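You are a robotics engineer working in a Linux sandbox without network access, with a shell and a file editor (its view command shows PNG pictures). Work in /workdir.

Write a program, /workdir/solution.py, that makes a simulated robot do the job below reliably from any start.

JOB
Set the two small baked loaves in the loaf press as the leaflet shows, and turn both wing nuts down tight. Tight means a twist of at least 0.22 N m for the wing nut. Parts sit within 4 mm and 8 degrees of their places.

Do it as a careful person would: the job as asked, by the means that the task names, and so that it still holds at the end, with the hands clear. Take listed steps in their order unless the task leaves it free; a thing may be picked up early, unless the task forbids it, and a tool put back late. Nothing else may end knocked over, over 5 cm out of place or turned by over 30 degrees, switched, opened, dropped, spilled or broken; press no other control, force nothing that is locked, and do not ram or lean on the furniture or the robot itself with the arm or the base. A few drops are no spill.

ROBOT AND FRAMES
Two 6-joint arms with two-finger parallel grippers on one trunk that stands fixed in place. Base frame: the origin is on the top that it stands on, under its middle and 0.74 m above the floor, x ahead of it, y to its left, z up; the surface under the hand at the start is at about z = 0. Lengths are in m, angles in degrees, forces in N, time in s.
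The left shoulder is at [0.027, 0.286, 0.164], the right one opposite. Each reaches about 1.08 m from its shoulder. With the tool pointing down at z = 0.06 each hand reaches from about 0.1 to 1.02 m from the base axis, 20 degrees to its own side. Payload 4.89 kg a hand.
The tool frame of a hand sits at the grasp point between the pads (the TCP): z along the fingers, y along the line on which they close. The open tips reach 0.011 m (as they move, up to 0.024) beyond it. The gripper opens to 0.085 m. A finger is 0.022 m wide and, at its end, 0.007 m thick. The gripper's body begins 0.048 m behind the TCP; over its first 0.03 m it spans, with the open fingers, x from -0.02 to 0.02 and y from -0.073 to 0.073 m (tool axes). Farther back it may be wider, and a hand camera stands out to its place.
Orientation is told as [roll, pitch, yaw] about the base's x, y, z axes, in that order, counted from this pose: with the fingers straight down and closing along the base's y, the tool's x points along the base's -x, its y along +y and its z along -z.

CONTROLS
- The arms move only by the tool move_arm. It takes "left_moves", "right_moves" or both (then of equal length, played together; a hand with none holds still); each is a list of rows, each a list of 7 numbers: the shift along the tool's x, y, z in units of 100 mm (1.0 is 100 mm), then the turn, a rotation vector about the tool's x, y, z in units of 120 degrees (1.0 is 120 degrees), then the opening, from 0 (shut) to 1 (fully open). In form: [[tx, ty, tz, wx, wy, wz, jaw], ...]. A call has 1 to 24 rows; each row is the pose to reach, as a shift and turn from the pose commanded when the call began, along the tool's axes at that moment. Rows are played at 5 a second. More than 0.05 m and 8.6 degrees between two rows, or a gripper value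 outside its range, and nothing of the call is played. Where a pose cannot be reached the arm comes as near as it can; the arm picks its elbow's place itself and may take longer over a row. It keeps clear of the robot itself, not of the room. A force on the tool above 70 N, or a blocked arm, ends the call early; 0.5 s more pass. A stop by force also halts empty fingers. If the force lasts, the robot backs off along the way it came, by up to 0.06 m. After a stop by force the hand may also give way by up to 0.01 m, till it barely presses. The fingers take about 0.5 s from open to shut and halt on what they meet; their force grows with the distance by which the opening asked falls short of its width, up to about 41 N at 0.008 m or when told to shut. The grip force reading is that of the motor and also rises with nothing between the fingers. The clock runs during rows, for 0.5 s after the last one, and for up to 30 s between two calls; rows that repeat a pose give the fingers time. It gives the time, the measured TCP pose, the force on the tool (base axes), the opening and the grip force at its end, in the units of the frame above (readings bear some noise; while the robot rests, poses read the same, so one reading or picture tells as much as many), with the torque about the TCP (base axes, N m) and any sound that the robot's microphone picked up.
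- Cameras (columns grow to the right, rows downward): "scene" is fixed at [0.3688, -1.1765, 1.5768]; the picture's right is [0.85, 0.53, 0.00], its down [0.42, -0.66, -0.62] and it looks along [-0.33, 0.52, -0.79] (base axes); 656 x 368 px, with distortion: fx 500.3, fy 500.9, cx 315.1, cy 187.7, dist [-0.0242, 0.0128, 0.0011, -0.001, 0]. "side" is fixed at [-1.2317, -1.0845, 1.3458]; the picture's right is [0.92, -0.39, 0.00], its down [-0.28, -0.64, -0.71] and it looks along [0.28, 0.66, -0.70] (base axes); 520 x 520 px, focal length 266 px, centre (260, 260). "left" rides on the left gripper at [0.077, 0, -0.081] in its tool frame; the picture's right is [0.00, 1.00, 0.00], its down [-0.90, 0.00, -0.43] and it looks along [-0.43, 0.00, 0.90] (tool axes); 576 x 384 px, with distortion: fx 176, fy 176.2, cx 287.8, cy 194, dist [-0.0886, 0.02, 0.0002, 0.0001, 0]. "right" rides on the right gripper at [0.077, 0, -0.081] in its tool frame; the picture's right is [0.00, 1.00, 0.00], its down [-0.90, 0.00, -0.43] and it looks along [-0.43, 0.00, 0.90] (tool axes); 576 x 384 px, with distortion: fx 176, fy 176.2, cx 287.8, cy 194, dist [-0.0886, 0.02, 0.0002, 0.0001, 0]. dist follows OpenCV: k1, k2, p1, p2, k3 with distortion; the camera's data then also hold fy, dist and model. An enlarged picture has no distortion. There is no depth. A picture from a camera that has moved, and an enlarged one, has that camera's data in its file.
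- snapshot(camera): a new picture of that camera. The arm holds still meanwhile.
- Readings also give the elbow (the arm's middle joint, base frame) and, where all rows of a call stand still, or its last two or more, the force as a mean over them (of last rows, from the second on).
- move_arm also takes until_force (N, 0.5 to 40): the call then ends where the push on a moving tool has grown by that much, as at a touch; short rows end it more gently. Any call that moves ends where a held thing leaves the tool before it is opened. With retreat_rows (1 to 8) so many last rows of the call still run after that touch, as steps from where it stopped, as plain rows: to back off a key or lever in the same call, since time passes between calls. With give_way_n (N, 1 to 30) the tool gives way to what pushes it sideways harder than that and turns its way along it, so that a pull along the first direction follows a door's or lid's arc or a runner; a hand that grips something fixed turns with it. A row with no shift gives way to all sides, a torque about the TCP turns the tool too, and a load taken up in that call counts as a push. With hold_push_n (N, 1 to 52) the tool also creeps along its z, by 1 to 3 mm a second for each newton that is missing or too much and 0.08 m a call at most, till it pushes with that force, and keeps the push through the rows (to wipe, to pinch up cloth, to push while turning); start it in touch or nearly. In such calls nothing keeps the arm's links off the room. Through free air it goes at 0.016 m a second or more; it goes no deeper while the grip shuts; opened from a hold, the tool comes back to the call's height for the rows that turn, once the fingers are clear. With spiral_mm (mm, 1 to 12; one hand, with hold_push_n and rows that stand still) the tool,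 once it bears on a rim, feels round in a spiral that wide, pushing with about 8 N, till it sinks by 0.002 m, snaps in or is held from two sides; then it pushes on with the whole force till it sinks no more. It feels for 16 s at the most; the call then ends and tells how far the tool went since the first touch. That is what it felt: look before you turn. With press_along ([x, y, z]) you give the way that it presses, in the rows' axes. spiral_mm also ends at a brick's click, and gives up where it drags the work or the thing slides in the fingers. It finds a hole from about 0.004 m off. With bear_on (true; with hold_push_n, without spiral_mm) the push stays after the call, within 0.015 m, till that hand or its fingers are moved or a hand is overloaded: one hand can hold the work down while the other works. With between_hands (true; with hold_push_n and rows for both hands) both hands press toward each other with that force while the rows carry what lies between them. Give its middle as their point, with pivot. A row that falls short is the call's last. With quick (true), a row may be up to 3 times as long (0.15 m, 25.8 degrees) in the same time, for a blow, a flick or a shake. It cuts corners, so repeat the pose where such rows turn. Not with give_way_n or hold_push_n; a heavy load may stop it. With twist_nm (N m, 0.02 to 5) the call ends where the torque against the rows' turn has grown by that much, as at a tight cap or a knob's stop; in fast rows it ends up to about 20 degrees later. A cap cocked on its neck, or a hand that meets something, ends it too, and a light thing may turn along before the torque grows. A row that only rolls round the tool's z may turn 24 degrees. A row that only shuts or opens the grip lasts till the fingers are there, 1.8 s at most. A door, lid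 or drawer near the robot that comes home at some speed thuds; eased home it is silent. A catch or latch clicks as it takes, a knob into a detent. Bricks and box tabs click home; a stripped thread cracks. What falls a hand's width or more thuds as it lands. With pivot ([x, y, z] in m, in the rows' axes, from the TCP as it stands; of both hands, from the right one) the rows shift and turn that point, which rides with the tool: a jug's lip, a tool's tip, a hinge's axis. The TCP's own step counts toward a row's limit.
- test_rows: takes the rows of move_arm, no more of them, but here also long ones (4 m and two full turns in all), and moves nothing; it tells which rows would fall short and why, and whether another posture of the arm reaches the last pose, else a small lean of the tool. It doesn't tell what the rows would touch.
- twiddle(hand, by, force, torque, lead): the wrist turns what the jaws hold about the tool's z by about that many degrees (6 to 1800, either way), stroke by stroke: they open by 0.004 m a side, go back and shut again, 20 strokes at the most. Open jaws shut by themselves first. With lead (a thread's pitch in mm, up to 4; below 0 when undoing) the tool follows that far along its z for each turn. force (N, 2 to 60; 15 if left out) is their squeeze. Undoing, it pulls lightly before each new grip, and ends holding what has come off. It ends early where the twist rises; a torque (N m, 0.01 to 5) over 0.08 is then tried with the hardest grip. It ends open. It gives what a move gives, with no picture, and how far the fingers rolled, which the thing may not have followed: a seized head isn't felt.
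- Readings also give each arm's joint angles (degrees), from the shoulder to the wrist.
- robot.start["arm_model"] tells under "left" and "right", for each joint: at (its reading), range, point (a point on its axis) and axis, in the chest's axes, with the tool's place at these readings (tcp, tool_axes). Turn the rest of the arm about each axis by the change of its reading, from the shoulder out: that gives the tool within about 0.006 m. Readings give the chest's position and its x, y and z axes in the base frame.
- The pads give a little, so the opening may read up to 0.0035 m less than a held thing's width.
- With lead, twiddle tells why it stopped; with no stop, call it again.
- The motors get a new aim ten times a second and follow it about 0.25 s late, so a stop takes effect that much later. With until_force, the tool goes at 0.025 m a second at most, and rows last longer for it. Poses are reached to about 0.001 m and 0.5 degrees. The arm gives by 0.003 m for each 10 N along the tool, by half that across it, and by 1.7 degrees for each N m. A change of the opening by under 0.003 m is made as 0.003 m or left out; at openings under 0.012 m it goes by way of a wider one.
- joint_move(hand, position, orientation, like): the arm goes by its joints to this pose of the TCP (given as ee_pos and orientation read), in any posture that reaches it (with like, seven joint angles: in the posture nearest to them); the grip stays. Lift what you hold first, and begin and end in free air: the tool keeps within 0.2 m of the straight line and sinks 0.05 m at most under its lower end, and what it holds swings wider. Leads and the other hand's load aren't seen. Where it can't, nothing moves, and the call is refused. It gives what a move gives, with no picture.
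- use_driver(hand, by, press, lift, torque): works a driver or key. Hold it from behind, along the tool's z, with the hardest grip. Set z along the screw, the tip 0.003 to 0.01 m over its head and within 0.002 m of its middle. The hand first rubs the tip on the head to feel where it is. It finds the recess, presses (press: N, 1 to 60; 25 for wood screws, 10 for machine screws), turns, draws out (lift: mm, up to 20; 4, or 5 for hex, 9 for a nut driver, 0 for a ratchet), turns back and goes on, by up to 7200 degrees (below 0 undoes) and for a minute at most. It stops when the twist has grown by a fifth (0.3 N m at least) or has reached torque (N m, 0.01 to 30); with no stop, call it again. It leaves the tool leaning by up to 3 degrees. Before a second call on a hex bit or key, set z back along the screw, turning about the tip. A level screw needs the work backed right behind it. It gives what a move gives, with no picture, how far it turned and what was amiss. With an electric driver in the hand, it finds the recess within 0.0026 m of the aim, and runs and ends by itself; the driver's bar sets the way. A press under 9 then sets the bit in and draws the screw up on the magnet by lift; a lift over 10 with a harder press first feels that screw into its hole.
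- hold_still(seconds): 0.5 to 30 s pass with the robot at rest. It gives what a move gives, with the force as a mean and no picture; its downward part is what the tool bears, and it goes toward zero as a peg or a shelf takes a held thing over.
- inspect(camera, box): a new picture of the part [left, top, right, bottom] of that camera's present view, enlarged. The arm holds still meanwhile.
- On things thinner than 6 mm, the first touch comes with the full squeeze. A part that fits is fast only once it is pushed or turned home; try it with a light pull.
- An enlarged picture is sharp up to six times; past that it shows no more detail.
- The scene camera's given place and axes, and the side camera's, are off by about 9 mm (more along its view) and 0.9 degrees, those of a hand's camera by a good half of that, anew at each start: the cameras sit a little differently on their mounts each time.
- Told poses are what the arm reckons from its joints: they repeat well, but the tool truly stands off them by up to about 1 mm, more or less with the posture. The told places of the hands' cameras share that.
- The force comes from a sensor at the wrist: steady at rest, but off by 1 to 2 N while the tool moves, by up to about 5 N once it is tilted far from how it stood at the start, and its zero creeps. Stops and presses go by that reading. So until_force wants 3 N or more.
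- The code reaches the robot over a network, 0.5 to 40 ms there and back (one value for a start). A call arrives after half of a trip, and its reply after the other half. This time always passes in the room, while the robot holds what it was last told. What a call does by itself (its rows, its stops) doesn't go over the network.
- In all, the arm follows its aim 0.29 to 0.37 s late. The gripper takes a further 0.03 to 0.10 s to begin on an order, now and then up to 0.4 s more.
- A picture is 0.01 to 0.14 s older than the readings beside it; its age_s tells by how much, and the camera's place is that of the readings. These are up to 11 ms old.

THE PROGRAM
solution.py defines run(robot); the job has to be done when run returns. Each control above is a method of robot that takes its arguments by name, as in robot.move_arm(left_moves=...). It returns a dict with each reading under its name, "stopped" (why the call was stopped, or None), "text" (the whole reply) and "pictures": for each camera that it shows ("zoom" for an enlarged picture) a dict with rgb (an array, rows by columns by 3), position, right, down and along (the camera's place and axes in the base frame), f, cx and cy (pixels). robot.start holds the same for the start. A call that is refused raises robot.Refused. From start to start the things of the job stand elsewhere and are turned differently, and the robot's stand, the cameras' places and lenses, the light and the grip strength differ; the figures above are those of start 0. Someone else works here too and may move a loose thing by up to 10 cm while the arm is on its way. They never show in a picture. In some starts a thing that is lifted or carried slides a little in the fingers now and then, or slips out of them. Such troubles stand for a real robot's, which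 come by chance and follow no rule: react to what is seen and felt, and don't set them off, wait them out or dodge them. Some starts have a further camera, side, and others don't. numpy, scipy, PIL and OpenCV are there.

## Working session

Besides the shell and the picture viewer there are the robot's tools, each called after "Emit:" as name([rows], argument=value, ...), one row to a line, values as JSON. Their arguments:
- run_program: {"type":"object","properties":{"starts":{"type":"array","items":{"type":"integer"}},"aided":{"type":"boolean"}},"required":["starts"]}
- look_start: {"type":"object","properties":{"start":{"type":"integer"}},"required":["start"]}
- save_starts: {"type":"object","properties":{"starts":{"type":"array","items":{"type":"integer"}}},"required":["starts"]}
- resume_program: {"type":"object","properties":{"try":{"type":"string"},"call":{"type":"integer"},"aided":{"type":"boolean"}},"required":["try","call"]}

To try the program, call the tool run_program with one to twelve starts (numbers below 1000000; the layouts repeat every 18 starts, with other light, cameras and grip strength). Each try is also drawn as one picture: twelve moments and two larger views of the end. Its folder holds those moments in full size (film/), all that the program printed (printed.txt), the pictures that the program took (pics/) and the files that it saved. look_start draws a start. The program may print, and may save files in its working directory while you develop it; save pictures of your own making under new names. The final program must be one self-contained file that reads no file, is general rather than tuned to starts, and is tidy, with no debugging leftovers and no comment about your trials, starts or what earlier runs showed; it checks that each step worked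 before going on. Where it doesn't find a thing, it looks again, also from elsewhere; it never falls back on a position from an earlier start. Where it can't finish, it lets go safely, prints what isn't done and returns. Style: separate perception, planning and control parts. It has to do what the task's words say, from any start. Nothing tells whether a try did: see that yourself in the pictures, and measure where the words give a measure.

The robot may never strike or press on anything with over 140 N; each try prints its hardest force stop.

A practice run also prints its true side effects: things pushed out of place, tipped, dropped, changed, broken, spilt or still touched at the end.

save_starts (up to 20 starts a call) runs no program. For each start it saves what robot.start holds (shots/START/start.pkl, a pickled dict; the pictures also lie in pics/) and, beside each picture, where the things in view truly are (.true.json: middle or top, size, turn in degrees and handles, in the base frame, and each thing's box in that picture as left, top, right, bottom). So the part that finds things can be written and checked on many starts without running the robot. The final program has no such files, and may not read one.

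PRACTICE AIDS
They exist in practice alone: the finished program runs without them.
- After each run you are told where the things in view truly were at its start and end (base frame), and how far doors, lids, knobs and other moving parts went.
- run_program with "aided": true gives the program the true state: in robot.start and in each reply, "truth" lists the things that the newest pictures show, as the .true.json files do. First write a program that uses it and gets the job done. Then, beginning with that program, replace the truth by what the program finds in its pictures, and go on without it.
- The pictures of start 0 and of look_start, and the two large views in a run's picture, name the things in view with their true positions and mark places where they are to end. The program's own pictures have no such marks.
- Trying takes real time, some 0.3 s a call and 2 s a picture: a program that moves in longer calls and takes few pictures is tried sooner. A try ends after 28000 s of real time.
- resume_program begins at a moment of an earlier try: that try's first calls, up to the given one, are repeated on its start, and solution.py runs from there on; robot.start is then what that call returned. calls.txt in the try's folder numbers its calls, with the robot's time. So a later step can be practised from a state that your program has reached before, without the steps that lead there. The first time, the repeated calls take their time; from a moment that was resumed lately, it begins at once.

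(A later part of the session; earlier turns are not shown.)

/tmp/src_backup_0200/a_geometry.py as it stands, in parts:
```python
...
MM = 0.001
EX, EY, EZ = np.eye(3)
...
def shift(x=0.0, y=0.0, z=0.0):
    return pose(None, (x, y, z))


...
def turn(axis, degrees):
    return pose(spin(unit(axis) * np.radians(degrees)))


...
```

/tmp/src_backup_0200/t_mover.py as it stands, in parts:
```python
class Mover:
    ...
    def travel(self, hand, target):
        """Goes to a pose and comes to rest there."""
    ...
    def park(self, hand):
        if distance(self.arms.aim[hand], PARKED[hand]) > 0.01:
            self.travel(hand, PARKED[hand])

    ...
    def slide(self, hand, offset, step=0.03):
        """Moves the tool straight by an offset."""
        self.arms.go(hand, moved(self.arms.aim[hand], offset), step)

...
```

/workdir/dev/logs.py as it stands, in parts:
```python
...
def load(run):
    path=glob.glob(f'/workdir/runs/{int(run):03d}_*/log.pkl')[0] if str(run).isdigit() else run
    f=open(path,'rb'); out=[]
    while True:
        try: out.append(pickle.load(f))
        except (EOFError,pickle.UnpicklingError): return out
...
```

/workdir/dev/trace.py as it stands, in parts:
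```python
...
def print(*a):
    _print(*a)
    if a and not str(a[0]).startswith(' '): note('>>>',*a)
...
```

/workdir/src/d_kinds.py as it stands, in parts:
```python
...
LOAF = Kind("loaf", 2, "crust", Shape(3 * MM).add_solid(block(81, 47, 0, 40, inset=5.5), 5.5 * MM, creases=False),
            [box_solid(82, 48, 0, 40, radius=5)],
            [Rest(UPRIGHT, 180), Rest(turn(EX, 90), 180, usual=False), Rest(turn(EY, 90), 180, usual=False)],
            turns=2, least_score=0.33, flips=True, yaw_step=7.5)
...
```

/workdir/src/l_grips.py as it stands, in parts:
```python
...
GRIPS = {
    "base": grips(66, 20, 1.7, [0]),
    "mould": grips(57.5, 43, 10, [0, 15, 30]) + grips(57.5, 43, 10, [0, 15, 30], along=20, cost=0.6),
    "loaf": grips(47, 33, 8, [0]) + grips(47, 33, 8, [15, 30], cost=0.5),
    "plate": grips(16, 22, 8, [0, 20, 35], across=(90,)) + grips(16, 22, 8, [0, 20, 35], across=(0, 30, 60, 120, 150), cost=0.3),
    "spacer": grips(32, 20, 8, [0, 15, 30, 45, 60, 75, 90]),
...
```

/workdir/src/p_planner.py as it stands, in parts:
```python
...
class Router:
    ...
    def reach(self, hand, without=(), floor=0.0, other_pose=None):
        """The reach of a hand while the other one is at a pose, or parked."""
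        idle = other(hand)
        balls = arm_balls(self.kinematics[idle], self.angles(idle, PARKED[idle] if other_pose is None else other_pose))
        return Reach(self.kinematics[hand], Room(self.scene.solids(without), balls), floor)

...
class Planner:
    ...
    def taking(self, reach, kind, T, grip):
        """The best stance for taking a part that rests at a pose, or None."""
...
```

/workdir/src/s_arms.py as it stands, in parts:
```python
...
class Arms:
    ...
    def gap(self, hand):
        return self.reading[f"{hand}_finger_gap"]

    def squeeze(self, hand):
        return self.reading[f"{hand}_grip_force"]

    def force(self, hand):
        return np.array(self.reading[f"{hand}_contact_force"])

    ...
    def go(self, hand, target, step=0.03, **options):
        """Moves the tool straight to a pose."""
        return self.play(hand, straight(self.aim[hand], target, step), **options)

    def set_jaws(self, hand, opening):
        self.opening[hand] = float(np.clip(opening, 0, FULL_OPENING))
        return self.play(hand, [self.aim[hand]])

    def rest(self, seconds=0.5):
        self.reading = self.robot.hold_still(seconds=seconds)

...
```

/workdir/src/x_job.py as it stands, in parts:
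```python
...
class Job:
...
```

```bash
cd /workdir; cat dev/e11.py; cat dev/build.py; cat dev/trace.py; cat dev/rec.py; cat /tmp/g6.py; ls runs
```

```text
import pickle,time,random
def run(robot):
    job=Job(robot); A=job.arms; M=job.mover; L=[]
    loaves=[t for t in robot.start['truth'] if 'baked loaf' in t['name']]
    M.park('left'); h='right'; sg=[1]; cur=[]
    def rec(tag,a): r=A.reading; cur.append((tag,a,r['t'],A.gap(h)*1e3,A.squeeze(h),bool(r['stopped']),A.force(h)[2]))
    def still(a): A.set_jaws(h,a*MM); rec('still',a)
    def short(a):
        sg[0]*=-1; A.opening[h]=a*MM; A.play(h,[A.aim[h]@turn(EZ,0.05*sg[0])]); rec('short',a)
    for k,t in enumerate(loaves):
        T=shift(*t['centre'])@turn(EZ,t['yaw'])@shift(z=-0.02)
        st=job.planner.taking(M.router.reach(h),LOAF,T,GRIPS['loaf'][0])
        if st is None or t['tilt']>2: continue
        A.opening[h]=0.061; M.travel(h,st.above); A.go(h,st.tool,0.01); A.rest(); home=A.aim[h]; a=37.5
        for c in range(30):
            still(56); A.go(h,home); still(50.6); cur[:]=cur[-1:]
            (short if k else still)(a)
            M.slide(h,0.006*EZ); rec('up',a); A.rest(); rec('rest',a); A.go(h,home); rec('down',a)
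            L.append((k,list(cur)))
        still(60); M.slide(h,0.07*EZ)
    pickle.dump(L,open('g.pkl','wb'))
"""build.py [extra.py ...]: solution.py = src/* (+ recorder and extras for dev)"""
import glob,sys,re
s=''.join(open(f).read() for f in sorted(glob.glob('/workdir/src/[a-z]_*.py')))
s=re.sub(r'\n{4,}','\n\n\n',s)
if len(sys.argv)>1:
    s+='\n\n'+open('/workdir/dev/rec.py').read()
    for f in sys.argv[1:]: s+='\n\n'+open(f).read()
open('/workdir/solution.py','w').write(s); compile(s,'solution.py','exec'); print(s.count('\n'),'lines')
import time,sys,pickle,traceback
_R=[None]; _LOG=open('notes.txt','w')
def note(*a,loud=False):
    t=_R[0].last.get('t',0) if _R[0] else 0
    line=f"{t:5.0f} #{_R[0].n} "+' '.join(str(x) for x in a); _LOG.write(line+'\n'); _LOG.flush()
np.set_printoptions(precision=1,suppress=True,linewidth=200)
NAMES={'base':'base','bar':'bar','mould':'mould','plate':'plate','loaf':'baked loaf','spacer':'spacer','washer':'washer','wing nut':'nut'}
def true_err(kind,T):
    tr=[t for t in _R[0].truth if NAMES[kind.name] in t['name'] and 'leaflet' not in t['name']]
    if not tr: return '-'
    m=transform(T,kind.middle); c=min(tr,key=lambda t:np.linalg.norm(m-t['centre']))
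    tilt=angle(T[:3,2],EZ); tilt=min(tilt,180-tilt) if kind.flips else tilt
    return f"err{(m-c['centre'])*1e3} yaw{(heading(T[:3,0])-c['yaw']+90)%180-90 if kind.turns==2 else 0:.1f} tilt{tilt:.1f}/{c['tilt']}"
def wrap(cls,name,before=None,after=None):
    f=getattr(cls,name)
    def g(self,*a,**k):
        if before: before(self,*a,**k)
        r=f(self,*a,**k)
        if after: after(self,r,*a,**k)
        return r
    setattr(cls,name,g)
_FITS=open('fits.pkl','wb')
def _fitted(s,r,thing,views,guess,reach,hold):
    who=sys._getframe(2).f_code.co_name; v=views[0]
    pickle.dump(dict(n=_R[0].n-1,who=who,kind=thing.kind.name,guess=guess,pose=r.pose,score=r.score,seen=r.seen,reach=reach,hold=hold,cam=v.camera,tool=v.tool,f=v.f,centre=v.centre,green=v.green,nviews=len(views),things=[(t.kind.name,t.pose,t is thing) for t in s.known()],leaflet=s.leaflet,board=s.board),_FITS); _FITS.flush()
    if not(who=='_measure_hold' and reach>3*MM) and who!='<genexpr>': note('  fit',who,thing.kind.name,f'{r.score:.2f} seen{r.seen:.2f} d',difference(r.pose,guess)*np.r_[[1e3]*3,[57.3]*3],true_err(thing.kind,r.pose))
wrap(Scene,'fitted',after=_fitted)
wrap(Handler,'pick',before=lambda s,t:note('PICK',t.thing.kind.name,t.hand,t.thing.middle*1e3,f'cost {t.grip.cost:.1f}+{t.pick.cost:.1f}+{t.place.cost:.1f} tilt {angle(t.pick.tool[:3,2],-EZ):.0f}/{angle(t.place.tool[:3,2],-EZ):.0f}','STAGE'*(t.seat.host is None)),
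     after=lambda s,r,t:note('  held gap',round(s.arms.gap(s.hand)*1e3,1),'N',s.arms.squeeze(s.hand),'F',s.arms.force(s.hand)))
wrap(Handler,'_measure_hold',before=lambda s,v:setattr(s,'_b',s.mover.load.in_hand),after=lambda s,r,v:note('  in hand d',difference(s.mover.load.in_hand,s._b)*np.r_[[1e3]*3,[57.3]*3]))
wrap(Handler,'unload',before=lambda s:note('UNLOAD'))
_tl=top_likeness
def top_likeness(*a):
    r=_tl(*a); note(f'  likeness {r:.2f}'); return r
wrap(Mover,'feel',before=lambda s,h,*a:setattr(s,'_f',s.arms.force(h)),after=lambda s,r,h,T,*a:note('  feel',r,'left',(s.arms.pose(h)-T)[:3,3]*1e3,'dF',s.arms.force(h)-s._f))
wrap(Mover,'rehearses',after=lambda s,r,t:r or note('  rehearsal fails',t.thing.kind.name,t.hand,round(t.cost,1)))
wrap(Arms,'can_play',after=lambda s,r,h,p:r or note('  cannot play',_R[0].text[:150]))
wrap(Surveyor,'search',before=lambda s,t:note('SEARCH',t.kind.name,None if t.pose is None else t.middle*1e3),after=lambda s,r,t:note('  found',t.middle*1e3,true_err(t.kind,t.pose)))
wrap(Surveyor,'refresh',before=lambda s:note('REFRESH'),after=lambda s,r:note('  lost',[t.kind.name for t in s.scene.things if t.lost]))
wrap(Surveyor,'survey',after=lambda s,r:note('SURVEYED',[t.kind.name for t in s.scene.things if t.lost],[(s.cameras[h].mount-s.cameras[h].told_mount)[:3,3]*1e3 for h in HANDS]))
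wrap(Screwing,'_look',after=lambda s,r:note('  nut height',round(s.height*1e3,1),'yaw',round(s.yaw),true_err(NUT,s.nut.pose)))
wrap(Screwing,'_turn',after=lambda s,r,g,a,b,step,**k:step<20 and note('  turn',round(a),round(b),k or '',(r or '')[-30:],'tw',s.arms.torque(s.handler.hand)[2],'F',s.arms.force(s.handler.hand),'h',round(s.height*1e3,1),'gap',round(s.arms.gap(s.handler.hand)*1e3,1)))
_print=print
def print(*a):
    _print(*a)
    if a and not str(a[0]).startswith(' '): note('>>>',*a)
_run=run
def run(robot):
    t0=time.time(); _R[0]=robot=Recorder(robot)
    try: _run(robot)
    except Exception: traceback.print_exc(file=_LOG); _print(traceback.format_exc(limit=-1,chain=False)[-300:])
    note('END real',round(time.time()-t0))
class Recorder:
    """dev only: logs every call and reply to log.pkl (pictures as PNG bytes)"""
    def __init__(s,robot):
        s._r=robot; s.start=robot.start; s.Refused=robot.Refused; s.f=open('log.pkl','wb'); s.tag=None; s.n=0; s.truth=[]; s.last={}
        s._put('start',{},robot.start)
    def _put(s,name,kw,r):
        import pickle,cv2
        q={k:v for k,v in r.items() if k!='pictures'}
        if r.get('pictures'): s.truth=r.get('truth') or []
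        s.text=r.get('text','')
        if 't' in r: s.last=q
        q['pictures']={c:{**{k:v for k,v in p.items() if k!='rgb'},'png':cv2.imencode('.png',p['rgb'])[1].tobytes()} for c,p in r.get('pictures',{}).items()}
        pickle.dump(dict(name=name,kw=kw,reply=q,tag=s.tag,n=s.n),s.f); s.f.flush(); s.n+=1
    def __getattr__(s,name):
        def call(**kw):
            r=getattr(s._r,name)(**kw); s._put(name,kw,r); return r
        return call
import pickle,glob,sys,numpy as np
for d in sorted(glob.glob(f'/workdir/runs/{sys.argv[1]}*')):
    L=pickle.load(open(d+'/g.pkl','rb'))
    for lo in (0,1):
        C=[c for k,c in L if k==lo]
        if C: print(d[-2:],lo,f"gap {np.median([c[1][3] for c in C]):.1f} dt {np.median([c[1][2]-c[0][2] for c in C]):.1f} W {np.median([c[3][6]-c[0][6] for c in C]):.1f}|",' '.join(f"{np.mean([e[4] for e in c[1:]]):.1f}{'!' if any(e[5] for e in c[1:]) else ''}" for c in C))
002_start10
003_start10
004_start7
005_start7
006_start7
007_start0
007_start3
007_start6
008_start18
008_start19
008_start20
008_start21
008_start22
008_start23
008_start24
008_start25
008_start26
008_start30
008_start31
008_start33
009_start0
009_start6
009_start7
010_start0
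010_start1
010_start6
011_start0
011_start1
011_start6
012_start0
012_start1
012_start3
012_start6
013_start0
014_start0
015_start36
015_start38
015_start39
015_start40
015_start42
015_start43
016_start36
017_start54
017_start55
017_start56
017_start57
017_start60
017_start62
017_start63
017_start64
017_start65
017_start66
017_start67
017_start68
018_start62
018_start66
019_start62
019_start66
020_start36
020_start60
020_start65
020_start66
021_start60
021_start64
021_start65
021_start66
022_start60
022_start65
022_start66
022_start67
```

```bash
cd /workdir; cat /tmp/l1.py; cat dev/logs.py; cat > /tmp/r1.py <<'E'
import pickle,glob,sys,numpy as np
def recs(d):
    f=open(d+'/log.pkl','rb')
    while True:
        try: yield pickle.load(f)
        except EOFError: return
for d in sorted(glob.glob('/workdir/runs/017*')):
    last={'left':None,'right':None}; t0=0; out=[]
    for r in recs(d):
        q=r['reply']
        if r['name']=='move_arm':
            for h in ('left','right'):
                m=r['kw'].get(h+'_moves')
                if m:
                    a=m[-1][6]*85; g=q[h+'_finger_gap']*1e3
                    if last[h] is not None and a<last[h]-0.1 and g-a>0.9 and len(m)==1: out.append(f"{a:.0f}>{g:.1f}:{q[h+'_grip_force']:.0f}N/{q['t']-t0:.1f}")
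                    last[h]=a
        if 't' in q: t0=q['t']
    print(d[-2:],' '.join(out[:20]))
E
python3 /tmp/r1.py
```

```text
import sys,pickle,numpy as np
np.set_printoptions(precision=4,suppress=True,linewidth=200)
f=open(sys.argv[1]+'/log.pkl','rb'); L=[]
while True:
    try: L.append(pickle.load(f))
    except EOFError: break
a,b=int(sys.argv[2]),int(sys.argv[3]); h=sys.argv[4] if len(sys.argv)>4 else 'left'
for e in L[a:b]:
    r=e['reply']; kw=dict(e['kw']); rows=kw.pop(h+'_moves',None); kw.pop('left_moves',None); kw.pop('right_moves',None)
    print(e['n'],e['name'],kw,'rows',None if rows is None else (len(rows),np.array(rows[-1])),'t',r.get('t'),r.get(h+'_ee_pos'),r.get(h+'_orientation'),r.get(h+'_contact_force'),r.get(h+'_finger_gap'),(r.get('stopped') or '')[:150])
import pickle,cv2,numpy as np,glob
def load(run):
    path=glob.glob(f'/workdir/runs/{int(run):03d}_*/log.pkl')[0] if str(run).isdigit() else run
    f=open(path,'rb'); out=[]
    while True:
        try: out.append(pickle.load(f))
        except (EOFError,pickle.UnpicklingError): return out
def pic(e,cam='zoom'):
    p=dict(e['reply']['pictures'][cam]); p['rgb']=cv2.imdecode(np.frombuffer(p['png'],np.uint8),1); return p
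def sheet(ims,out,cols=3,size=(576,384),labels=None):
    from PIL import Image
    w,h=size; M=np.zeros((h*((len(ims)+cols-1)//cols),w*cols,3),np.uint8)
    for k,i in enumerate(ims):
        s=min(w/i.shape[1],h/i.shape[0]); i=cv2.resize(i,(int(i.shape[1]*s),int(i.shape[0]*s)),interpolation=cv2.INTER_AREA if s<1 else cv2.INTER_CUBIC)
        if labels: cv2.putText(i,str(labels[k]),(3,13),0,0.45,(255,255,0),1,cv2.LINE_AA)
        M[(k//cols)*h:(k//cols)*h+i.shape[0],(k%cols)*w:(k%cols)*w+i.shape[1]]=i
    Image.fromarray(M).save(out)
54 63>65.9:17N/2.0 0>65.9:42N/1.2 54>57.9:20N/1.3 0>57.9:40N/1.1 54>57.9:20N/1.1 0>57.9:41N/0.9 13>16.0:21N/0.9 0>16.0:42N/0.9 13>16.0:20N/1.3 0>16.0:42N/0.9 29>30.1:3N/1.1 0>29.6:41N/0.9 29>31.2:20N/1.3 0>31.2:40N/1.1 29>32.0:20N/1.3 0>32.0:40N/1.1 21>23.7:20N/1.3 0>23.7:40N/0.9 21>23.2:20N/1.3 0>23.2:40N/1.1
55 63>66.1:18N/1.9 0>66.1:35N/0.9 54>58.0:17N/1.2 0>58.0:34N/1.1 54>58.0:20N/1.0 0>58.0:34N/0.9 13>16.0:21N/0.8 0>16.0:34N/0.8 13>16.0:21N/1.2 0>16.0:34N/0.9 29>31.6:20N/0.8 0>31.6:34N/0.8 29>31.6:21N/0.8 0>31.6:34N/0.8 29>31.9:17N/1.2 0>31.9:34N/1.1 29>31.9:20N/0.8 0>31.9:34N/0.9 21>23.2:20N/1.3 0>23.2:34N/0.8
56 54>57.9:18N/1.1 0>57.9:32N/0.9 54>58.2:19N/1.1 0>58.2:32N/1.6 41>42.2:3N/1.1 38>39.7:6N/0.9 13>16.0:19N/0.9 0>16.0:33N/0.9 13>16.0:19N/1.3 0>16.0:33N/1.6 0>29.4:31N/0.9 29>31.7:18N/1.3 0>31.7:32N/1.6 29>32.0:18N/0.9 0>32.0:32N/1.6 21>24.0:18N/1.3 0>24.0:31N/0.9 21>23.0:19N/1.3 0>23.0:32N/1.6 39>41.6:18N/1.3
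57 63>65.9:16N/1.9 0>65.9:27N/0.8 54>58.1:18N/1.3 0>58.1:26N/0.8 54>58.1:18N/1.0 0>58.1:27N/1.5 41>42.4:3N/0.9 13>15.9:16N/1.9 0>15.9:27N/0.8 13>15.9:18N/1.0 0>15.9:18N/0.9 29>31.6:16N/1.8 0>31.6:26N/1.5 0>29.7:26N/1.1 29>32.1:17N/1.0 0>32.1:26N/1.5 21>22.7:16N/2.3 0>22.7:26N/1.4 21>22.7:16N/1.6 0>22.7:26N/0.9
60 54>57.9:18N/1.2 0>57.9:31N/1.3 54>57.9:19N/1.2 0>57.9:31N/1.4 13>16.0:18N/1.2 0>16.0:32N/0.8 13>16.0:19N/1.2 0>16.0:32N/1.4 29>30.4:17N/1.4 0>29.4:29N/1.0 29>30.1:4N/1.0 0>29.4:31N/1.0 29>32.0:18N/0.8 0>32.0:31N/1.3 21>23.0:18N/1.2 0>23.0:31N/0.7 21>22.7:17N/1.2 0>22.7:30N/1.0 39>41.6:19N/1.0 0>41.6:31N/0.8
62 63>65.9:20N/1.0 0>65.9:41N/1.1 54>58.0:20N/1.1 0>58.0:40N/0.8 54>58.0:20N/1.1 0>58.0:39N/0.8 44>45.4:0N/1.3 38>39.2:0N/1.2
63 54>58.1:17N/1.0 0>58.1:34N/0.9 54>58.1:20N/1.0 0>58.1:35N/1.5 13>16.1:17N/0.8 0>16.1:36N/0.9 13>16.1:21N/1.2 0>16.1:36N/0.9 13>16.1:17N/1.1 0>16.1:36N/1.0 29>31.1:17N/1.3 0>31.1:34N/1.0 0>29.7:33N/1.0 29>31.8:18N/1.1 0>31.8:35N/1.0 21>23.4:17N/1.1 0>23.4:34N/0.8 21>22.0:4N/1.1 0>22.0:34N/1.7 39>42.0:21N/1.3
64 54>58.1:21N/1.6 0>58.1:21N/0.9 54>58.1:21N/0.9 0>58.1:20N/0.9 54>58.1:21N/1.3 0>58.1:21N/1.0 41>42.3:3N/1.1 38>40.3:4N/1.1 41>42.3:3N/1.1 38>39.9:6N/1.1 13>16.1:6N/5.7 0>16.1:21N/1.8 13>16.1:6N/0.9 0>16.1:22N/1.1 29>30.4:2N/5.7 0>29.7:22N/1.1 29>31.8:6N/5.8 0>31.8:20N/1.1 29>31.8:6N/5.8 0>31.8:21N/0.9
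65 54>58.0:17N/0.8 0>58.0:29N/1.5 54>58.0:17N/0.8 0>58.0:29N/1.5 38>40.0:5N/1.6 13>16.0:18N/1.2 0>16.0:30N/0.9 13>16.0:18N/1.2 0>16.0:30N/1.5 29>32.0:17N/1.1 0>32.0:29N/1.4 29>31.6:17N/1.2 0>31.6:30N/1.5 29>32.0:17N/1.2 0>32.0:30N/0.8 21>24.0:18N/1.1 0>24.0:29N/1.4 21>22.0:17N/1.1 0>22.0:29N/1.4 39>41.6:17N/1.2
66 63>66.0:18N/1.1 0>66.0:23N/1.4 63>66.0:19N/0.8 0>66.0:18N/0.8 54>58.0:18N/0.8 0>58.0:23N/0.8 54>58.0:18N/1.2 0>58.0:23N/1.4 54>58.0:18N/1.2 0>58.0:23N/1.4 41>42.3:3N/1.7 38>40.0:6N/1.6 41>42.3:5N/1.5 44>46.0:0N/1.4 38>40.5:0N/1.4
67 63>65.9:18N/1.3 0>65.9:23N/1.6 54>58.0:18N/1.2 0>58.0:23N/0.9 54>58.0:18N/0.9 0>58.0:22N/0.8 38>40.0:6N/0.8 38>40.5:6N/1.1 13>16.0:19N/0.9 0>16.0:19N/0.8 13>16.0:20N/1.3 0>16.0:20N/0.9 0>29.5:22N/1.1 0>29.5:21N/1.1 29>32.1:18N/1.2 0>32.1:23N/1.6 21>23.7:18N/1.2 0>23.2:22N/1.6 21>22.0:18N/1.1 0>22.0:22N/0.9
68 54>58.0:17N/0.9 0>58.0:35N/0.8 54>58.0:18N/1.1 0>58.0:35N/1.0
```

```bash
cd /workdir; cat > dev/e11.py <<'E'
import pickle,time,random
def run(robot):
    job=Job(robot); A=job.arms; M=job.mover; L=[]
    loaves=[t for t in robot.start['truth'] if 'baked loaf' in t['name']]
    M.park('left'); h='right'; sg=[1]; cur=[]
    def rec(tag,a): r=A.reading; cur.append((tag,a,r['t'],A.gap(h)*1e3,A.squeeze(h),bool(r['stopped']),A.force(h)[2]))
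    def still(a): A.set_jaws(h,a*MM); rec('still',a)
    still(0); fmax=A.squeeze(h)
    for k,t in enumerate(loaves):
        T=shift(*t['centre'])@turn(EZ,t['yaw'])@shift(z=-0.02)
        st=job.planner.taking(M.router.reach(h),LOAF,T,GRIPS['loaf'][0])
        if st is None or t['tilt']>2: continue
        A.opening[h]=0.061; M.travel(h,st.above); A.go(h,st.tool,0.01); A.rest(); home=A.aim[h]; a=(36.5,35.5)[k]
        for c in range(10):
            still(61); A.go(h,home)
            if c%2==0: still(50.6)
            cur[:]=cur[-1:]
            still(a)
            M.slide(h,0.006*EZ); rec('up',a); A.rest(2); rec('rest',a); A.go(h,home); rec('down',a)
            L.append((k,list(cur)))
        still(60); M.slide(h,0.07*EZ)
    pickle.dump(L,open('g.pkl','wb'))
E
python3 dev/build.py dev/e11.py
cat > /tmp/g7.py <<'E'
import pickle,glob,sys,numpy as np
for d in sorted(glob.glob(f'/workdir/runs/{sys.argv[1]}*')):
    try: L=pickle.load(open(d+'/g.pkl','rb'))
    except Exception as e: print(d,e); continue
    for lo in (0,1):
        C=[c for k,c in L if k==lo]
        if C: print(d[-3:],C[0][1][1],' '.join(f"{c[1][3]-c[1][1]:.1f}/{c[1][4]:.1f}"+('' if abs(c[3][3]-c[1][3])<0.4 else f'>{c[3][3]-c[1][1]:.1f}/{c[3][4]:.1f}')+('!' if any(e[5] for e in c[1:]) else '')+(f'T{c[1][2]-c[0][2]:.1f}' if c[1][2]-c[0][2]>1.4 else '') for c in C))
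E
```

```text
2408 lines
```

Emit:
run_program(starts=[54,55,56,57,60,62,63,64,65,66,67,36], aided=true)

```text
start 54: the program ran to its end; ended at 210 s after 148 calls; force stops 0; side effects: pr loaf0 broken; pr loaf1 broken; picture: runs/023_start54/film.png
truly, at the start (base frame, m): press base middle [0.202, 0.012, 0.078], turned -99.0 degrees; press bar middle [0.397, 0.045, 0.019], turned -90.0 degrees; press mould middle [0.463, 0.392, 0.038], turned -85.0 degrees; small baked loaf middle [0.38, -0.195, 0.032], turned -87.0 degrees; pressing plate middle [0.461, -0.141, 0.027], turned -105.0 degrees; wooden spacer middle [0.215, 0.211, 0.027], turned 89.0 degrees; black washer middle [0.47, 0.185, 0.022], turned -90.0 degrees; press mould middle [0.401, 0.278, 0.039], turned 160.0 degrees; small baked loaf middle [0.272, -0.256, 0.032], turned 41.0 degrees; pressing plate middle [0.441, -0.301, 0.025], turned -53.0 degrees; wooden spacer middle [0.237, 0.354, 0.027], turned 123.0 degrees; black washer middle [0.47, 0.13, 0.022], turned -90.0 degrees; wing nut middle [0.47, 0.065, 0.023], turned -90.0 degrees; wing nut middle [0.439, 0.044, 0.02], turned -88.0 degrees; loaf press leaflet middle [0.626, 0.037, 0.133], turned -90.0 degrees; green board middle [0.365, 0.045, 0.013], turned -90.0 degrees
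truly, at the end (base frame, m): press base middle [0.202, 0.012, 0.078], turned -99.0 degrees; press bar middle [0.397, 0.045, 0.019], turned -90.0 degrees; press mould middle [0.463, 0.393, 0.038], turned -85.0 degrees; small baked loaf middle [0.379, -0.195, 0.032], turned -87.0 degrees; pressing plate middle [0.461, -0.141, 0.027], turned -105.0 degrees; wooden spacer middle [0.215, 0.211, 0.027], turned 89.0 degrees; black washer middle [0.47, 0.185, 0.022], turned -90.0 degrees; press mould middle [0.401, 0.278, 0.039], turned 160.0 degrees; small baked loaf middle [0.272, -0.255, 0.032], turned 41.0 degrees; pressing plate middle [0.441, -0.302, 0.025], turned -53.0 degrees; wooden spacer middle [0.237, 0.354, 0.027], turned 123.0 degrees; black washer middle [0.47, 0.13, 0.022], turned -90.0 degrees; wing nut middle [0.47, 0.065, 0.023], turned -90.0 degrees; wing nut middle [0.439, 0.044, 0.02], turned -88.0 degrees; green board middle [0.365, 0.045, 0.013], turned -90.0 degrees

start 55: the program ran to its end; ended at 205 s after 149 calls; force stops 0; side effects: pr loaf0 broken; pr loaf1 broken; picture: runs/023_start55/film.png
truly, at the start (base frame, m): press base middle [0.218, 0.041, 0.078], turned -178.0 degrees; press bar middle [0.397, 0.045, 0.019], turned -90.0 degrees; press mould middle [0.49, 0.323, 0.039], turned -78.0 degrees; small baked loaf middle [0.373, -0.275, 0.032], turned -38.0 degrees; pressing plate middle [0.473, -0.11, 0.027], turned -90.0 degrees; wooden spacer middle [0.309, 0.405, 0.015], turned -107.0 degrees; black washer middle [0.47, 0.185, 0.022], turned -90.0 degrees; press mould middle [0.382, 0.362, 0.039], turned 86.0 degrees; small baked loaf middle [0.182, -0.108, 0.02], turned 94.0 degrees; pressing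 plate middle [0.492, -0.262, 0.027], turned 144.0 degrees; wooden spacer middle [0.193, 0.347, 0.015], turned 116.0 degrees; black washer middle [0.47, 0.13, 0.022], turned -90.0 degrees; wing nut middle [0.334, -0.165, 0.021], turned 89.0 degrees; wing nut middle [0.378, -0.175, 0.021], turned 34.0 degrees; loaf press leaflet middle [0.625, 0.045, 0.133], turned -90.0 degrees; green board middle [0.365, 0.045, 0.013], turned -90.0 degrees
truly, at the end (base frame, m): press base middle [0.218, 0.041, 0.078], turned -178.0 degrees; press bar middle [0.397, 0.045, 0.019], turned -90.0 degrees; press mould middle [0.49, 0.323, 0.039], turned -78.0 degrees; small baked loaf middle [0.372, -0.274, 0.032], turned -38.0 degrees; pressing plate middle [0.473, -0.11, 0.027], turned -90.0 degrees; wooden spacer middle [0.309, 0.405, 0.015], turned -107.0 degrees; black washer middle [0.47, 0.185, 0.022], turned -90.0 degrees; press mould middle [0.382, 0.362, 0.039], turned 86.0 degrees; small baked loaf middle [0.182, -0.111, 0.02], turned 94.0 degrees; pressing plate middle [0.492, -0.262, 0.027], turned 144.0 degrees; wooden spacer middle [0.193, 0.347, 0.015], turned 116.0 degrees; black washer middle [0.47, 0.13, 0.022], turned -90.0 degrees; wing nut middle [0.334, -0.162, 0.02], turned 89.0 degrees; wing nut middle [0.381, -0.173, 0.02], turned 34.0 degrees; green board middle [0.365, 0.045, 0.013], turned -90.0 degrees

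start 56: the program ran to its end; ended at 112 s after 77 calls; force stops 0; side effects: none; picture: runs/023_start56/film.png
truly, at the start (base frame, m): press base middle [0.245, 0.095, 0.08], turned -90.0 degrees; press bar middle [0.347, 0.095, 0.019], turned -90.0 degrees; press mould middle [0.415, 0.34, 0.039], turned -92.0 degrees; small baked loaf middle [0.33, -0.268, 0.027], turned 136.0 degrees; pressing plate middle [0.423, -0.06, 0.027], turned -90.0 degrees; wooden spacer middle [0.256, 0.296, 0.027], turned -90.0 degrees; black washer middle [0.42, 0.235, 0.022], turned -90.0 degrees; press mould middle [0.32, 0.34, 0.039], turned -88.0 degrees; small baked loaf middle [0.131, -0.025, 0.02], turned 85.0 degrees; pressing plate middle [0.457, -0.204, 0.027], turned 70.0 degrees; wooden spacer middle [0.161, 0.299, 0.027], turned -81.0 degrees; black washer middle [0.42, 0.18, 0.022], turned -90.0 degrees; wing nut middle [0.346, -0.089, 0.021], turned 97.0 degrees; wing nut middle [0.418, 0.08, 0.021], turned -35.0 degrees; loaf press leaflet middle [0.575, 0.095, 0.133], turned -90.0 degrees; green board middle [0.315, 0.095, 0.013], turned -90.0 degrees
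truly, at the end (base frame, m): press base middle [0.245, 0.095, 0.08], turned -90.0 degrees; press bar middle [0.347, 0.095, 0.019], turned -90.0 degrees; press mould middle [0.415, 0.34, 0.039], turned -92.0 degrees; small baked loaf middle [0.33, -0.268, 0.027], turned 136.0 degrees; pressing plate middle [0.423, -0.06, 0.027], turned -90.0 degrees; wooden spacer middle [0.256, 0.296, 0.027], turned -90.0 degrees; black washer middle [0.42, 0.235, 0.022], turned -90.0 degrees; press mould middle [0.32, 0.34, 0.039], turned -88.0 degrees; small baked loaf middle [0.13, -0.027, 0.02], turned 85.0 degrees; pressing plate middle [0.457, -0.204, 0.027], turned 70.0 degrees; wooden spacer middle [0.161, 0.299, 0.027], turned -81.0 degrees; black washer middle [0.42, 0.18, 0.022], turned -90.0 degrees; wing nut middle [0.346, -0.089, 0.021], turned 97.0 degrees; wing nut middle [0.418, 0.08, 0.021], turned -35.0 degrees; green board middle [0.315, 0.095, 0.013], turned -90.0 degrees

start 57: the program ran to its end; ended at 104 s after 76 calls; force stops 0; side effects: none; picture: runs/023_start57/film.png
truly, at the start (base frame, m): press base middle [0.192, 0.018, 0.077], turned -80.0 degrees; press bar middle [0.397, 0.045, 0.019], turned -90.0 degrees; press mould middle [0.477, 0.372, 0.039], turned -2.0 degrees; small baked loaf middle [0.38, -0.195, 0.032], turned -87.0 degrees; pressing plate middle [0.473, -0.11, 0.027], turned -90.0 degrees; wooden spacer middle [0.192, 0.235, 0.015], turned -66.0 degrees; black washer middle [0.47, 0.185, 0.022], turned -90.0 degrees; press mould middle [0.425, 0.281, 0.039], turned 15.0 degrees; small baked loaf middle [0.198, -0.184, 0.029], turned -158.0 degrees; pressing plate middle [0.453, -0.309, 0.024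], turned -117.0 degrees; wooden spacer middle [0.18, 0.354, 0.015], turned -85.0 degrees; black washer middle [0.47, 0.13, 0.022], turned -90.0 degrees; wing nut middle [0.449, 0.063, 0.021], turned 104.0 degrees; wing nut middle [0.493, -0.038, 0.021], turned 137.0 degrees; loaf press leaflet middle [0.625, 0.045, 0.133], turned -90.0 degrees; green board middle [0.365, 0.045, 0.013], turned -90.0 degrees
truly, at the end (base frame, m): press base middle [0.191, 0.018, 0.077], turned -80.0 degrees; press bar middle [0.397, 0.045, 0.019], turned -90.0 degrees; press mould middle [0.477, 0.372, 0.039], turned -2.0 degrees; small baked loaf middle [0.381, -0.195, 0.032], turned -87.0 degrees; pressing plate middle [0.473, -0.11, 0.027], turned -90.0 degrees; wooden spacer middle [0.192, 0.235, 0.015], turned -66.0 degrees; black washer middle [0.47, 0.185, 0.022], turned -90.0 degrees; press mould middle [0.425, 0.281, 0.039], turned 15.0 degrees; small baked loaf middle [0.198, -0.184, 0.029], turned -158.0 degrees; pressing plate middle [0.453, -0.309, 0.024], turned -117.0 degrees; wooden spacer middle [0.18, 0.354, 0.015], turned -85.0 degrees; black washer middle [0.47, 0.13, 0.022], turned -90.0 degrees; wing nut middle [0.448, 0.065, 0.02], turned 104.0 degrees; wing nut middle [0.491, -0.036, 0.02], turned 137.0 degrees; green board middle [0.365, 0.045, 0.013], turned -90.0 degrees; loaf press leaflet middle [0.625, 0.045, 0.133], turned -90.0 degrees

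start 60: the program ran to its end; ended at 195 s after 149 calls; force stops 0; side effects: pr loaf0 broken; pr loaf1 broken; picture: runs/023_start60/film.png
truly, at the start (base frame, m): press base middle [0.295, 0.045, 0.08], turned -90.0 degrees; press bar middle [0.397, 0.045, 0.019], turned -90.0 degrees; press mould middle [0.47, 0.332, 0.039], turned 147.0 degrees; small baked loaf middle [0.38, -0.195, 0.032], turned -87.0 degrees; pressing plate middle [0.473, -0.11, 0.027], turned -90.0 degrees; wooden spacer middle [0.191, 0.239, 0.02], turned 174.0 degrees; black washer middle [0.47, 0.185, 0.022], turned -90.0 degrees; press mould middle [0.34, 0.332, 0.039], turned 142.0 degrees; small baked loaf middle [0.241, -0.162, 0.032], turned -149.0 degrees; pressing plate middle [0.541, -0.252, 0.023], turned -40.0 degrees; wooden spacer middle [0.172, 0.323, 0.015], turned -92.0 degrees; black washer middle [0.47, 0.13, 0.022], turned -90.0 degrees; wing nut middle [0.458, 0.045, 0.02], turned 28.0 degrees; wing nut middle [0.336, 0.244, 0.02], turned 164.0 degrees; loaf press leaflet middle [0.625, 0.045, 0.133], turned -90.0 degrees; green board middle [0.365, 0.045, 0.013], turned -90.0 degrees
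truly, at the end (base frame, m): press base middle [0.295, 0.045, 0.08], turned -90.0 degrees; press bar middle [0.397, 0.045, 0.019], turned -90.0 degrees; press mould middle [0.47, 0.332, 0.039], turned 148.0 degrees; small baked loaf middle [0.38, -0.195, 0.032], turned -87.0 degrees; pressing plate middle [0.473, -0.11, 0.027], turned -90.0 degrees; wooden spacer middle [0.191, 0.239, 0.02], turned 173.0 degrees; black washer middle [0.47, 0.185, 0.022], turned -90.0 degrees; press mould middle [0.34, 0.332, 0.039], turned 142.0 degrees; small baked loaf middle [0.238, -0.164, 0.032], turned -149.0 degrees; pressing plate middle [0.542, -0.252, 0.023], turned -40.0 degrees; wooden spacer middle [0.172, 0.323, 0.015], turned -92.0 degrees; black washer middle [0.47, 0.13, 0.022], turned -90.0 degrees; wing nut middle [0.458, 0.045, 0.02], turned 28.0 degrees; wing nut middle [0.336, 0.244, 0.02], turned 164.0 degrees; green board middle [0.365, 0.045, 0.013], turned -90.0 degrees; loaf press leaflet middle [0.625, 0.045, 0.133], turned -90.0 degrees

start 62: the program ran to its end; ended at 108 s after 76 calls; force stops 0; side effects: pr loaf0 broken; picture: runs/023_start62/film.png
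truly, at the start (base frame, m): press base middle [0.187, -0.057, 0.077], turned -113.0 degrees; press bar middle [0.397, -0.055, 0.019], turned -90.0 degrees; press mould middle [0.483, 0.228, 0.039], turned 90.0 degrees; small baked loaf middle [0.38, -0.295, 0.032], turned -87.0 degrees; pressing plate middle [0.473, -0.21, 0.027], turned -90.0 degrees; wooden spacer middle [0.178, 0.294, 0.015], turned 53.0 degrees; black washer middle [0.47, 0.085, 0.022], turned -90.0 degrees; press mould middle [0.37, 0.19, 0.039], turned -88.0 degrees; small baked loaf middle [0.25, -0.368, 0.032], turned 66.0 degrees; pressing plate middle [0.497, -0.363, 0.027], turned 52.0 degrees; wooden spacer middle [0.242, 0.209, 0.027], turned 123.0 degrees; black washer middle [0.47, 0.03, 0.022], turned -90.0 degrees; wing nut middle [0.47, -0.035, 0.023], turned -90.0 degrees; wing nut middle [0.473, -0.093, 0.021], turned 82.0 degrees; loaf press leaflet middle [0.625, -0.055, 0.133], turned -90.0 degrees; green board middle [0.365, -0.055, 0.013], turned -90.0 degrees
truly, at the end (base frame, m): press base middle [0.187, -0.057, 0.077], turned -113.0 degrees; press bar middle [0.397, -0.055, 0.019], turned -90.0 degrees; press mould middle [0.483, 0.228, 0.039], turned 91.0 degrees; small baked loaf middle [0.38, -0.295, 0.032], turned -87.0 degrees; pressing plate middle [0.473, -0.21, 0.027], turned -90.0 degrees; wooden spacer middle [0.178, 0.294, 0.015], turned 53.0 degrees; black washer middle [0.47, 0.085, 0.022], turned -90.0 degrees; press mould middle [0.37, 0.19, 0.039], turned -88.0 degrees; small baked loaf middle [0.25, -0.368, 0.032], turned 66.0 degrees; pressing plate middle [0.497, -0.363, 0.027], turned 52.0 degrees; wooden spacer middle [0.242, 0.209,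 0.027], turned 123.0 degrees; black washer middle [0.47, 0.03, 0.022], turned -90.0 degrees; wing nut middle [0.47, -0.035, 0.023], turned -90.0 degrees; wing nut middle [0.473, -0.091, 0.02], turned 83.0 degrees; green board middle [0.365, -0.055, 0.013], turned -90.0 degrees; loaf press leaflet middle [0.625, -0.055, 0.133], turned -90.0 degrees

start 63: the program ran to its end; ended at 202 s after 148 calls; force stops 0; side effects: none; picture: runs/023_start63/film.png
truly, at the start (base frame, m): press base middle [0.295, 0.045, 0.08], turned -90.0 degrees; press bar middle [0.397, 0.045, 0.019], turned -90.0 degrees; press mould middle [0.466, 0.357, 0.039], turned 66.0 degrees; small baked loaf middle [0.399, -0.228, 0.032], turned 80.0 degrees; pressing plate middle [0.47, -0.093, 0.027], turned 84.0 degrees; wooden spacer middle [0.218, 0.373, 0.027], turned 93.0 degrees; black washer middle [0.47, 0.185, 0.022], turned -90.0 degrees; press mould middle [0.339, 0.34, 0.039], turned -143.0 degrees; small baked loaf middle [0.18, -0.071, 0.02], turned 83.0 degrees; pressing plate middle [0.526, -0.253, 0.025], turned 13.0 degrees; wooden spacer middle [0.168, 0.274, 0.015], turned -102.0 degrees; black washer middle [0.47, 0.13, 0.022], turned -90.0 degrees; wing nut middle [0.47, 0.065, 0.023], turned -90.0 degrees; wing nut middle [0.464, 0.009, 0.021], turned 85.0 degrees; loaf press leaflet middle [0.629, 0.036, 0.133], turned -90.0 degrees; green board middle [0.365, 0.045, 0.013], turned -90.0 degrees
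truly, at the end (base frame, m): press base middle [0.295, 0.045, 0.08], turned -90.0 degrees; press bar middle [0.397, 0.045, 0.019], turned -90.0 degrees; press mould middle [0.466, 0.357, 0.039], turned 66.0 degrees; small baked loaf middle [0.398, -0.229, 0.032], turned 80.0 degrees; pressing plate middle [0.47, -0.093, 0.027], turned 84.0 degrees; wooden spacer middle [0.218, 0.373, 0.027], turned 93.0 degrees; black washer middle [0.47, 0.185, 0.022], turned -90.0 degrees; press mould middle [0.339, 0.34, 0.039], turned -143.0 degrees; small baked loaf middle [0.18, -0.072, 0.02], turned 83.0 degrees; pressing plate middle [0.527, -0.253, 0.025], turned 12.0 degrees; wooden spacer middle [0.168, 0.274, 0.015], turned -102.0 degrees; black washer middle [0.47, 0.13, 0.022], turned -90.0 degrees; wing nut middle [0.47, 0.065, 0.023], turned -90.0 degrees; wing nut middle [0.464, 0.006, 0.02], turned 85.0 degrees; green board middle [0.365, 0.045, 0.013], turned -90.0 degrees

start 64: the program ran to its end; ended at 217 s after 148 calls; force stops 0; side effects: none; picture: runs/023_start64/film.png
truly, at the start (base frame, m): press base middle [0.295, 0.045, 0.08], turned -90.0 degrees; press bar middle [0.397, 0.045, 0.019], turned -90.0 degrees; press mould middle [0.505, 0.373, 0.039], turned 114.0 degrees; small baked loaf middle [0.373, -0.257, 0.032], turned 84.0 degrees; pressing plate middle [0.473, -0.11, 0.027], turned -90.0 degrees; wooden spacer middle [0.212, 0.367, 0.027], turned 84.0 degrees; black washer middle [0.47, 0.185, 0.022], turned -90.0 degrees; press mould middle [0.366, 0.316, 0.039], turned -139.0 degrees; small baked loaf middle [0.214, -0.165, 0.032], turned -63.0 degrees; pressing plate middle [0.498, -0.246, 0.027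], turned -128.0 degrees; wooden spacer middle [0.233, 0.308, 0.027], turned 159.0 degrees; black washer middle [0.47, 0.13, 0.022], turned -90.0 degrees; wing nut middle [0.459, 0.047, 0.021], turned 163.0 degrees; wing nut middle [0.454, -0.011, 0.021], turned -168.0 degrees; loaf press leaflet middle [0.625, 0.045, 0.133], turned -90.0 degrees; green board middle [0.365, 0.045, 0.013], turned -90.0 degrees
truly, at the end (base frame, m): press base middle [0.295, 0.045, 0.08], turned -90.0 degrees; press bar middle [0.397, 0.045, 0.019], turned -90.0 degrees; press mould middle [0.505, 0.373, 0.039], turned 114.0 degrees; small baked loaf middle [0.374, -0.257, 0.032], turned 84.0 degrees; pressing plate middle [0.473, -0.11, 0.027], turned -90.0 degrees; wooden spacer middle [0.212, 0.367, 0.027], turned 84.0 degrees; black washer middle [0.47, 0.185, 0.022], turned -90.0 degrees; press mould middle [0.366, 0.316, 0.039], turned -139.0 degrees; small baked loaf middle [0.215, -0.165, 0.032], turned -63.0 degrees; pressing plate middle [0.498, -0.246, 0.027], turned -128.0 degrees; wooden spacer middle [0.233, 0.308, 0.027], turned 159.0 degrees; black washer middle [0.47, 0.13, 0.022], turned -90.0 degrees; wing nut middle [0.456, 0.048, 0.02], turned 163.0 degrees; wing nut middle [0.452, -0.011, 0.02], turned -168.0 degrees; green board middle [0.365, 0.045, 0.013], turned -90.0 degrees

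start 65: the program ran to its end; ended at 210 s after 148 calls; force stops 0; side effects: none; picture: runs/023_start65/film.png
truly, at the start (base frame, m): press base middle [0.245, 0.095, 0.08], turned -90.0 degrees; press bar middle [0.347, 0.095, 0.019], turned -90.0 degrees; press mould middle [0.426, 0.385, 0.039], turned -143.0 degrees; small baked loaf middle [0.334, -0.179, 0.032], turned 59.0 degrees; pressing plate middle [0.423, -0.06, 0.027], turned -90.0 degrees; wooden spacer middle [0.192, 0.277, 0.027], turned -43.0 degrees; black washer middle [0.42, 0.235, 0.022], turned -90.0 degrees; press mould middle [0.301, 0.377, 0.039], turned -71.0 degrees; small baked loaf middle [0.246, -0.111, 0.032], turned 74.0 degrees; pressing plate middle [0.454, -0.199, 0.027], turned 104.0 degrees; wooden spacer middle [0.187, 0.382, 0.027], turned -30.0 degrees; black washer middle [0.42, 0.18, 0.022], turned -90.0 degrees; wing nut middle [0.405, 0.015, 0.021], turned 30.0 degrees; wing nut middle [0.358, 0.286, 0.021], turned -114.0 degrees; loaf press leaflet middle [0.578, 0.101, 0.133], turned -89.0 degrees
truly, at the end (base frame, m): press base middle [0.245, 0.095, 0.08], turned -90.0 degrees; press bar middle [0.347, 0.095, 0.019], turned -90.0 degrees; press mould middle [0.426, 0.385, 0.039], turned -143.0 degrees; small baked loaf middle [0.333, -0.181, 0.032], turned 59.0 degrees; pressing plate middle [0.423, -0.06, 0.027], turned -90.0 degrees; wooden spacer middle [0.192, 0.277, 0.027], turned -43.0 degrees; black washer middle [0.42, 0.235, 0.022], turned -90.0 degrees; press mould middle [0.301, 0.377, 0.039], turned -70.0 degrees; small baked loaf middle [0.245, -0.113, 0.032], turned 74.0 degrees; pressing plate middle [0.454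, -0.199, 0.027], turned 104.0 degrees; wooden spacer middle [0.187, 0.382, 0.027], turned -30.0 degrees; black washer middle [0.42, 0.18, 0.022], turned -90.0 degrees; wing nut middle [0.403, 0.014, 0.02], turned 30.0 degrees; wing nut middle [0.357, 0.283, 0.02], turned -114.0 degrees; green board middle [0.315, 0.095, 0.013], turned -90.0 degrees; loaf press leaflet middle [0.578, 0.101, 0.133], turned -89.0 degrees

start 66: the program ran to its end; ended at 207 s after 149 calls; force stops 0; side effects: none; picture: runs/023_start66/film.png
truly, at the start (base frame, m): press base middle [0.192, -0.024, 0.078], turned 75.0 degrees; press bar middle [0.397, 0.045, 0.019], turned -90.0 degrees; press mould middle [0.494, 0.353, 0.039], turned -128.0 degrees; small baked loaf middle [0.416, -0.207, 0.032], turned -179.0 degrees; pressing plate middle [0.473, -0.11, 0.027], turned -90.0 degrees; wooden spacer middle [0.225, 0.335, 0.027], turned -25.0 degrees; black washer middle [0.47, 0.185, 0.022], turned -90.0 degrees; press mould middle [0.362, 0.272, 0.039], turned -55.0 degrees; small baked loaf middle [0.291, -0.282, 0.032], turned -67.0 degrees; pressing plate middle [0.531, -0.259, 0.024], turned -177.0 degrees; wooden spacer middle [0.249, 0.188, 0.027], turned 133.0 degrees; black washer middle [0.47, 0.13, 0.022], turned -90.0 degrees; wing nut middle [0.489, 0.083, 0.021], turned 8.0 degrees; wing nut middle [0.492, 0.025, 0.021], turned 49.0 degrees; loaf press leaflet middle [0.625, 0.045, 0.133], turned -90.0 degrees; green board middle [0.365, 0.045, 0.013], turned -90.0 degrees
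truly, at the end (base frame, m): press base middle [0.192, -0.023, 0.077], turned 75.0 degrees; press bar middle [0.397, 0.045, 0.019], turned -90.0 degrees; press mould middle [0.494, 0.353, 0.039], turned -128.0 degrees; small baked loaf middle [0.414, -0.207, 0.032], turned -179.0 degrees; pressing plate middle [0.473, -0.11, 0.027], turned -90.0 degrees; wooden spacer middle [0.225, 0.335, 0.027], turned -25.0 degrees; black washer middle [0.47, 0.185, 0.022], turned -90.0 degrees; press mould middle [0.362, 0.272, 0.039], turned -55.0 degrees; small baked loaf middle [0.292, -0.281, 0.032], turned -67.0 degrees; pressing plate middle [0.531, -0.259, 0.024], turned -177.0 degrees; wooden spacer middle [0.249, 0.188, 0.027], turned 133.0 degrees; black washer middle [0.47, 0.13, 0.022], turned -90.0 degrees; wing nut middle [0.487, 0.082, 0.02], turned 8.0 degrees; wing nut middle [0.49, 0.023, 0.02], turned 49.0 degrees; green board middle [0.365, 0.045, 0.013], turned -90.0 degrees

start 67: the program ran to its end; ended at 214 s after 148 calls; force stops 0; side effects: none; picture: runs/023_start67/film.png
truly, at the start (base frame, m): press base middle [0.182, 0.025, 0.077], turned -62.0 degrees; press bar middle [0.397, 0.045, 0.019], turned -90.0 degrees; press mould middle [0.478, 0.398, 0.036], turned -8.0 degrees; small baked loaf middle [0.379, -0.215, 0.032], turned -49.0 degrees; pressing plate middle [0.473, -0.11, 0.027], turned -90.0 degrees; wooden spacer middle [0.232, 0.222, 0.027], turned 140.0 degrees; black washer middle [0.47, 0.185, 0.022], turned -90.0 degrees; press mould middle [0.37, 0.29, 0.039], turned -88.0 degrees; small baked loaf middle [0.248, -0.21, 0.032], turned -34.0 degrees; pressing plate middle [0.473, -0.225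, 0.027], turned -90.0 degrees; wooden spacer middle [0.171, 0.302, 0.015], turned 97.0 degrees; black washer middle [0.47, 0.13, 0.022], turned -90.0 degrees; wing nut middle [0.35, 0.216, 0.02], turned -2.0 degrees; wing nut middle [0.471, 0.064, 0.02], turned 91.0 degrees; loaf press leaflet middle [0.625, 0.045, 0.133], turned -90.0 degrees; green board middle [0.365, 0.045, 0.013], turned -90.0 degrees
truly, at the end (base frame, m): press base middle [0.182, 0.025, 0.077], turned -62.0 degrees; press bar middle [0.397, 0.045, 0.019], turned -90.0 degrees; press mould middle [0.478, 0.399, 0.036], turned -7.0 degrees; small baked loaf middle [0.378, -0.214, 0.032], turned -49.0 degrees; pressing plate middle [0.473, -0.11, 0.027], turned -90.0 degrees; wooden spacer middle [0.232, 0.222, 0.027], turned 140.0 degrees; black washer middle [0.47, 0.185, 0.022], turned -90.0 degrees; press mould middle [0.37, 0.29, 0.039], turned -88.0 degrees; small baked loaf middle [0.248, -0.209, 0.032], turned -34.0 degrees; pressing plate middle [0.473, -0.225, 0.027], turned -90.0 degrees; wooden spacer middle [0.171, 0.302, 0.015], turned 97.0 degrees; black washer middle [0.47, 0.13, 0.022], turned -90.0 degrees; wing nut middle [0.35, 0.216, 0.02], turned -2.0 degrees; wing nut middle [0.471, 0.064, 0.02], turned 91.0 degrees; green board middle [0.365, 0.045, 0.013], turned -90.0 degrees

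start 36: the program ran to its end; ended at 206 s after 148 calls; force stops 0; side effects: pr loaf0 broken; pr loaf1 broken; picture: runs/023_start36/film.png
truly, at the start (base frame, m): press base middle [0.202, 0.012, 0.078], turned -99.0 degrees; press bar middle [0.397, 0.045, 0.019], turned -90.0 degrees; press mould middle [0.463, 0.392, 0.038], turned -85.0 degrees; small baked loaf middle [0.38, -0.195, 0.032], turned -87.0 degrees; pressing plate middle [0.461, -0.141, 0.027], turned -105.0 degrees; wooden spacer middle [0.215, 0.211, 0.027], turned 89.0 degrees; black washer middle [0.47, 0.185, 0.022], turned -90.0 degrees; press mould middle [0.401, 0.278, 0.039], turned 159.0 degrees; small baked loaf middle [0.272, -0.256, 0.032], turned 41.0 degrees; pressing plate middle [0.441, -0.301, 0.025], turned -53.0 degrees; wooden spacer middle [0.237, 0.354, 0.027], turned 123.0 degrees; black washer middle [0.47, 0.13, 0.022], turned -90.0 degrees; wing nut middle [0.47, 0.065, 0.023], turned -90.0 degrees; wing nut middle [0.439, 0.044, 0.02], turned -88.0 degrees; loaf press leaflet middle [0.626, 0.037, 0.133], turned -90.0 degrees; green board middle [0.365, 0.045, 0.013], turned -90.0 degrees
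truly, at the end (base frame, m): press base middle [0.202, 0.012, 0.078], turned -99.0 degrees; press bar middle [0.397, 0.045, 0.019], turned -90.0 degrees; press mould middle [0.463, 0.393, 0.038], turned -85.0 degrees; small baked loaf middle [0.38, -0.195, 0.032], turned -87.0 degrees; pressing plate middle [0.461, -0.141, 0.027], turned -105.0 degrees; wooden spacer middle [0.215, 0.211, 0.027], turned 89.0 degrees; black washer middle [0.47, 0.185, 0.022], turned -90.0 degrees; press mould middle [0.401, 0.278, 0.039], turned 160.0 degrees; small baked loaf middle [0.271, -0.256, 0.032], turned 41.0 degrees; pressing plate middle [0.441, -0.302, 0.025], turned -53.0 degrees; wooden spacer middle [0.237, 0.354, 0.027], turned 123.0 degrees; black washer middle [0.47, 0.13, 0.022], turned -90.0 degrees; wing nut middle [0.47, 0.065, 0.023], turned -90.0 degrees; wing nut middle [0.439, 0.044, 0.02], turned -88.0 degrees; green board middle [0.365, 0.045, 0.013], turned -90.0 degrees
```

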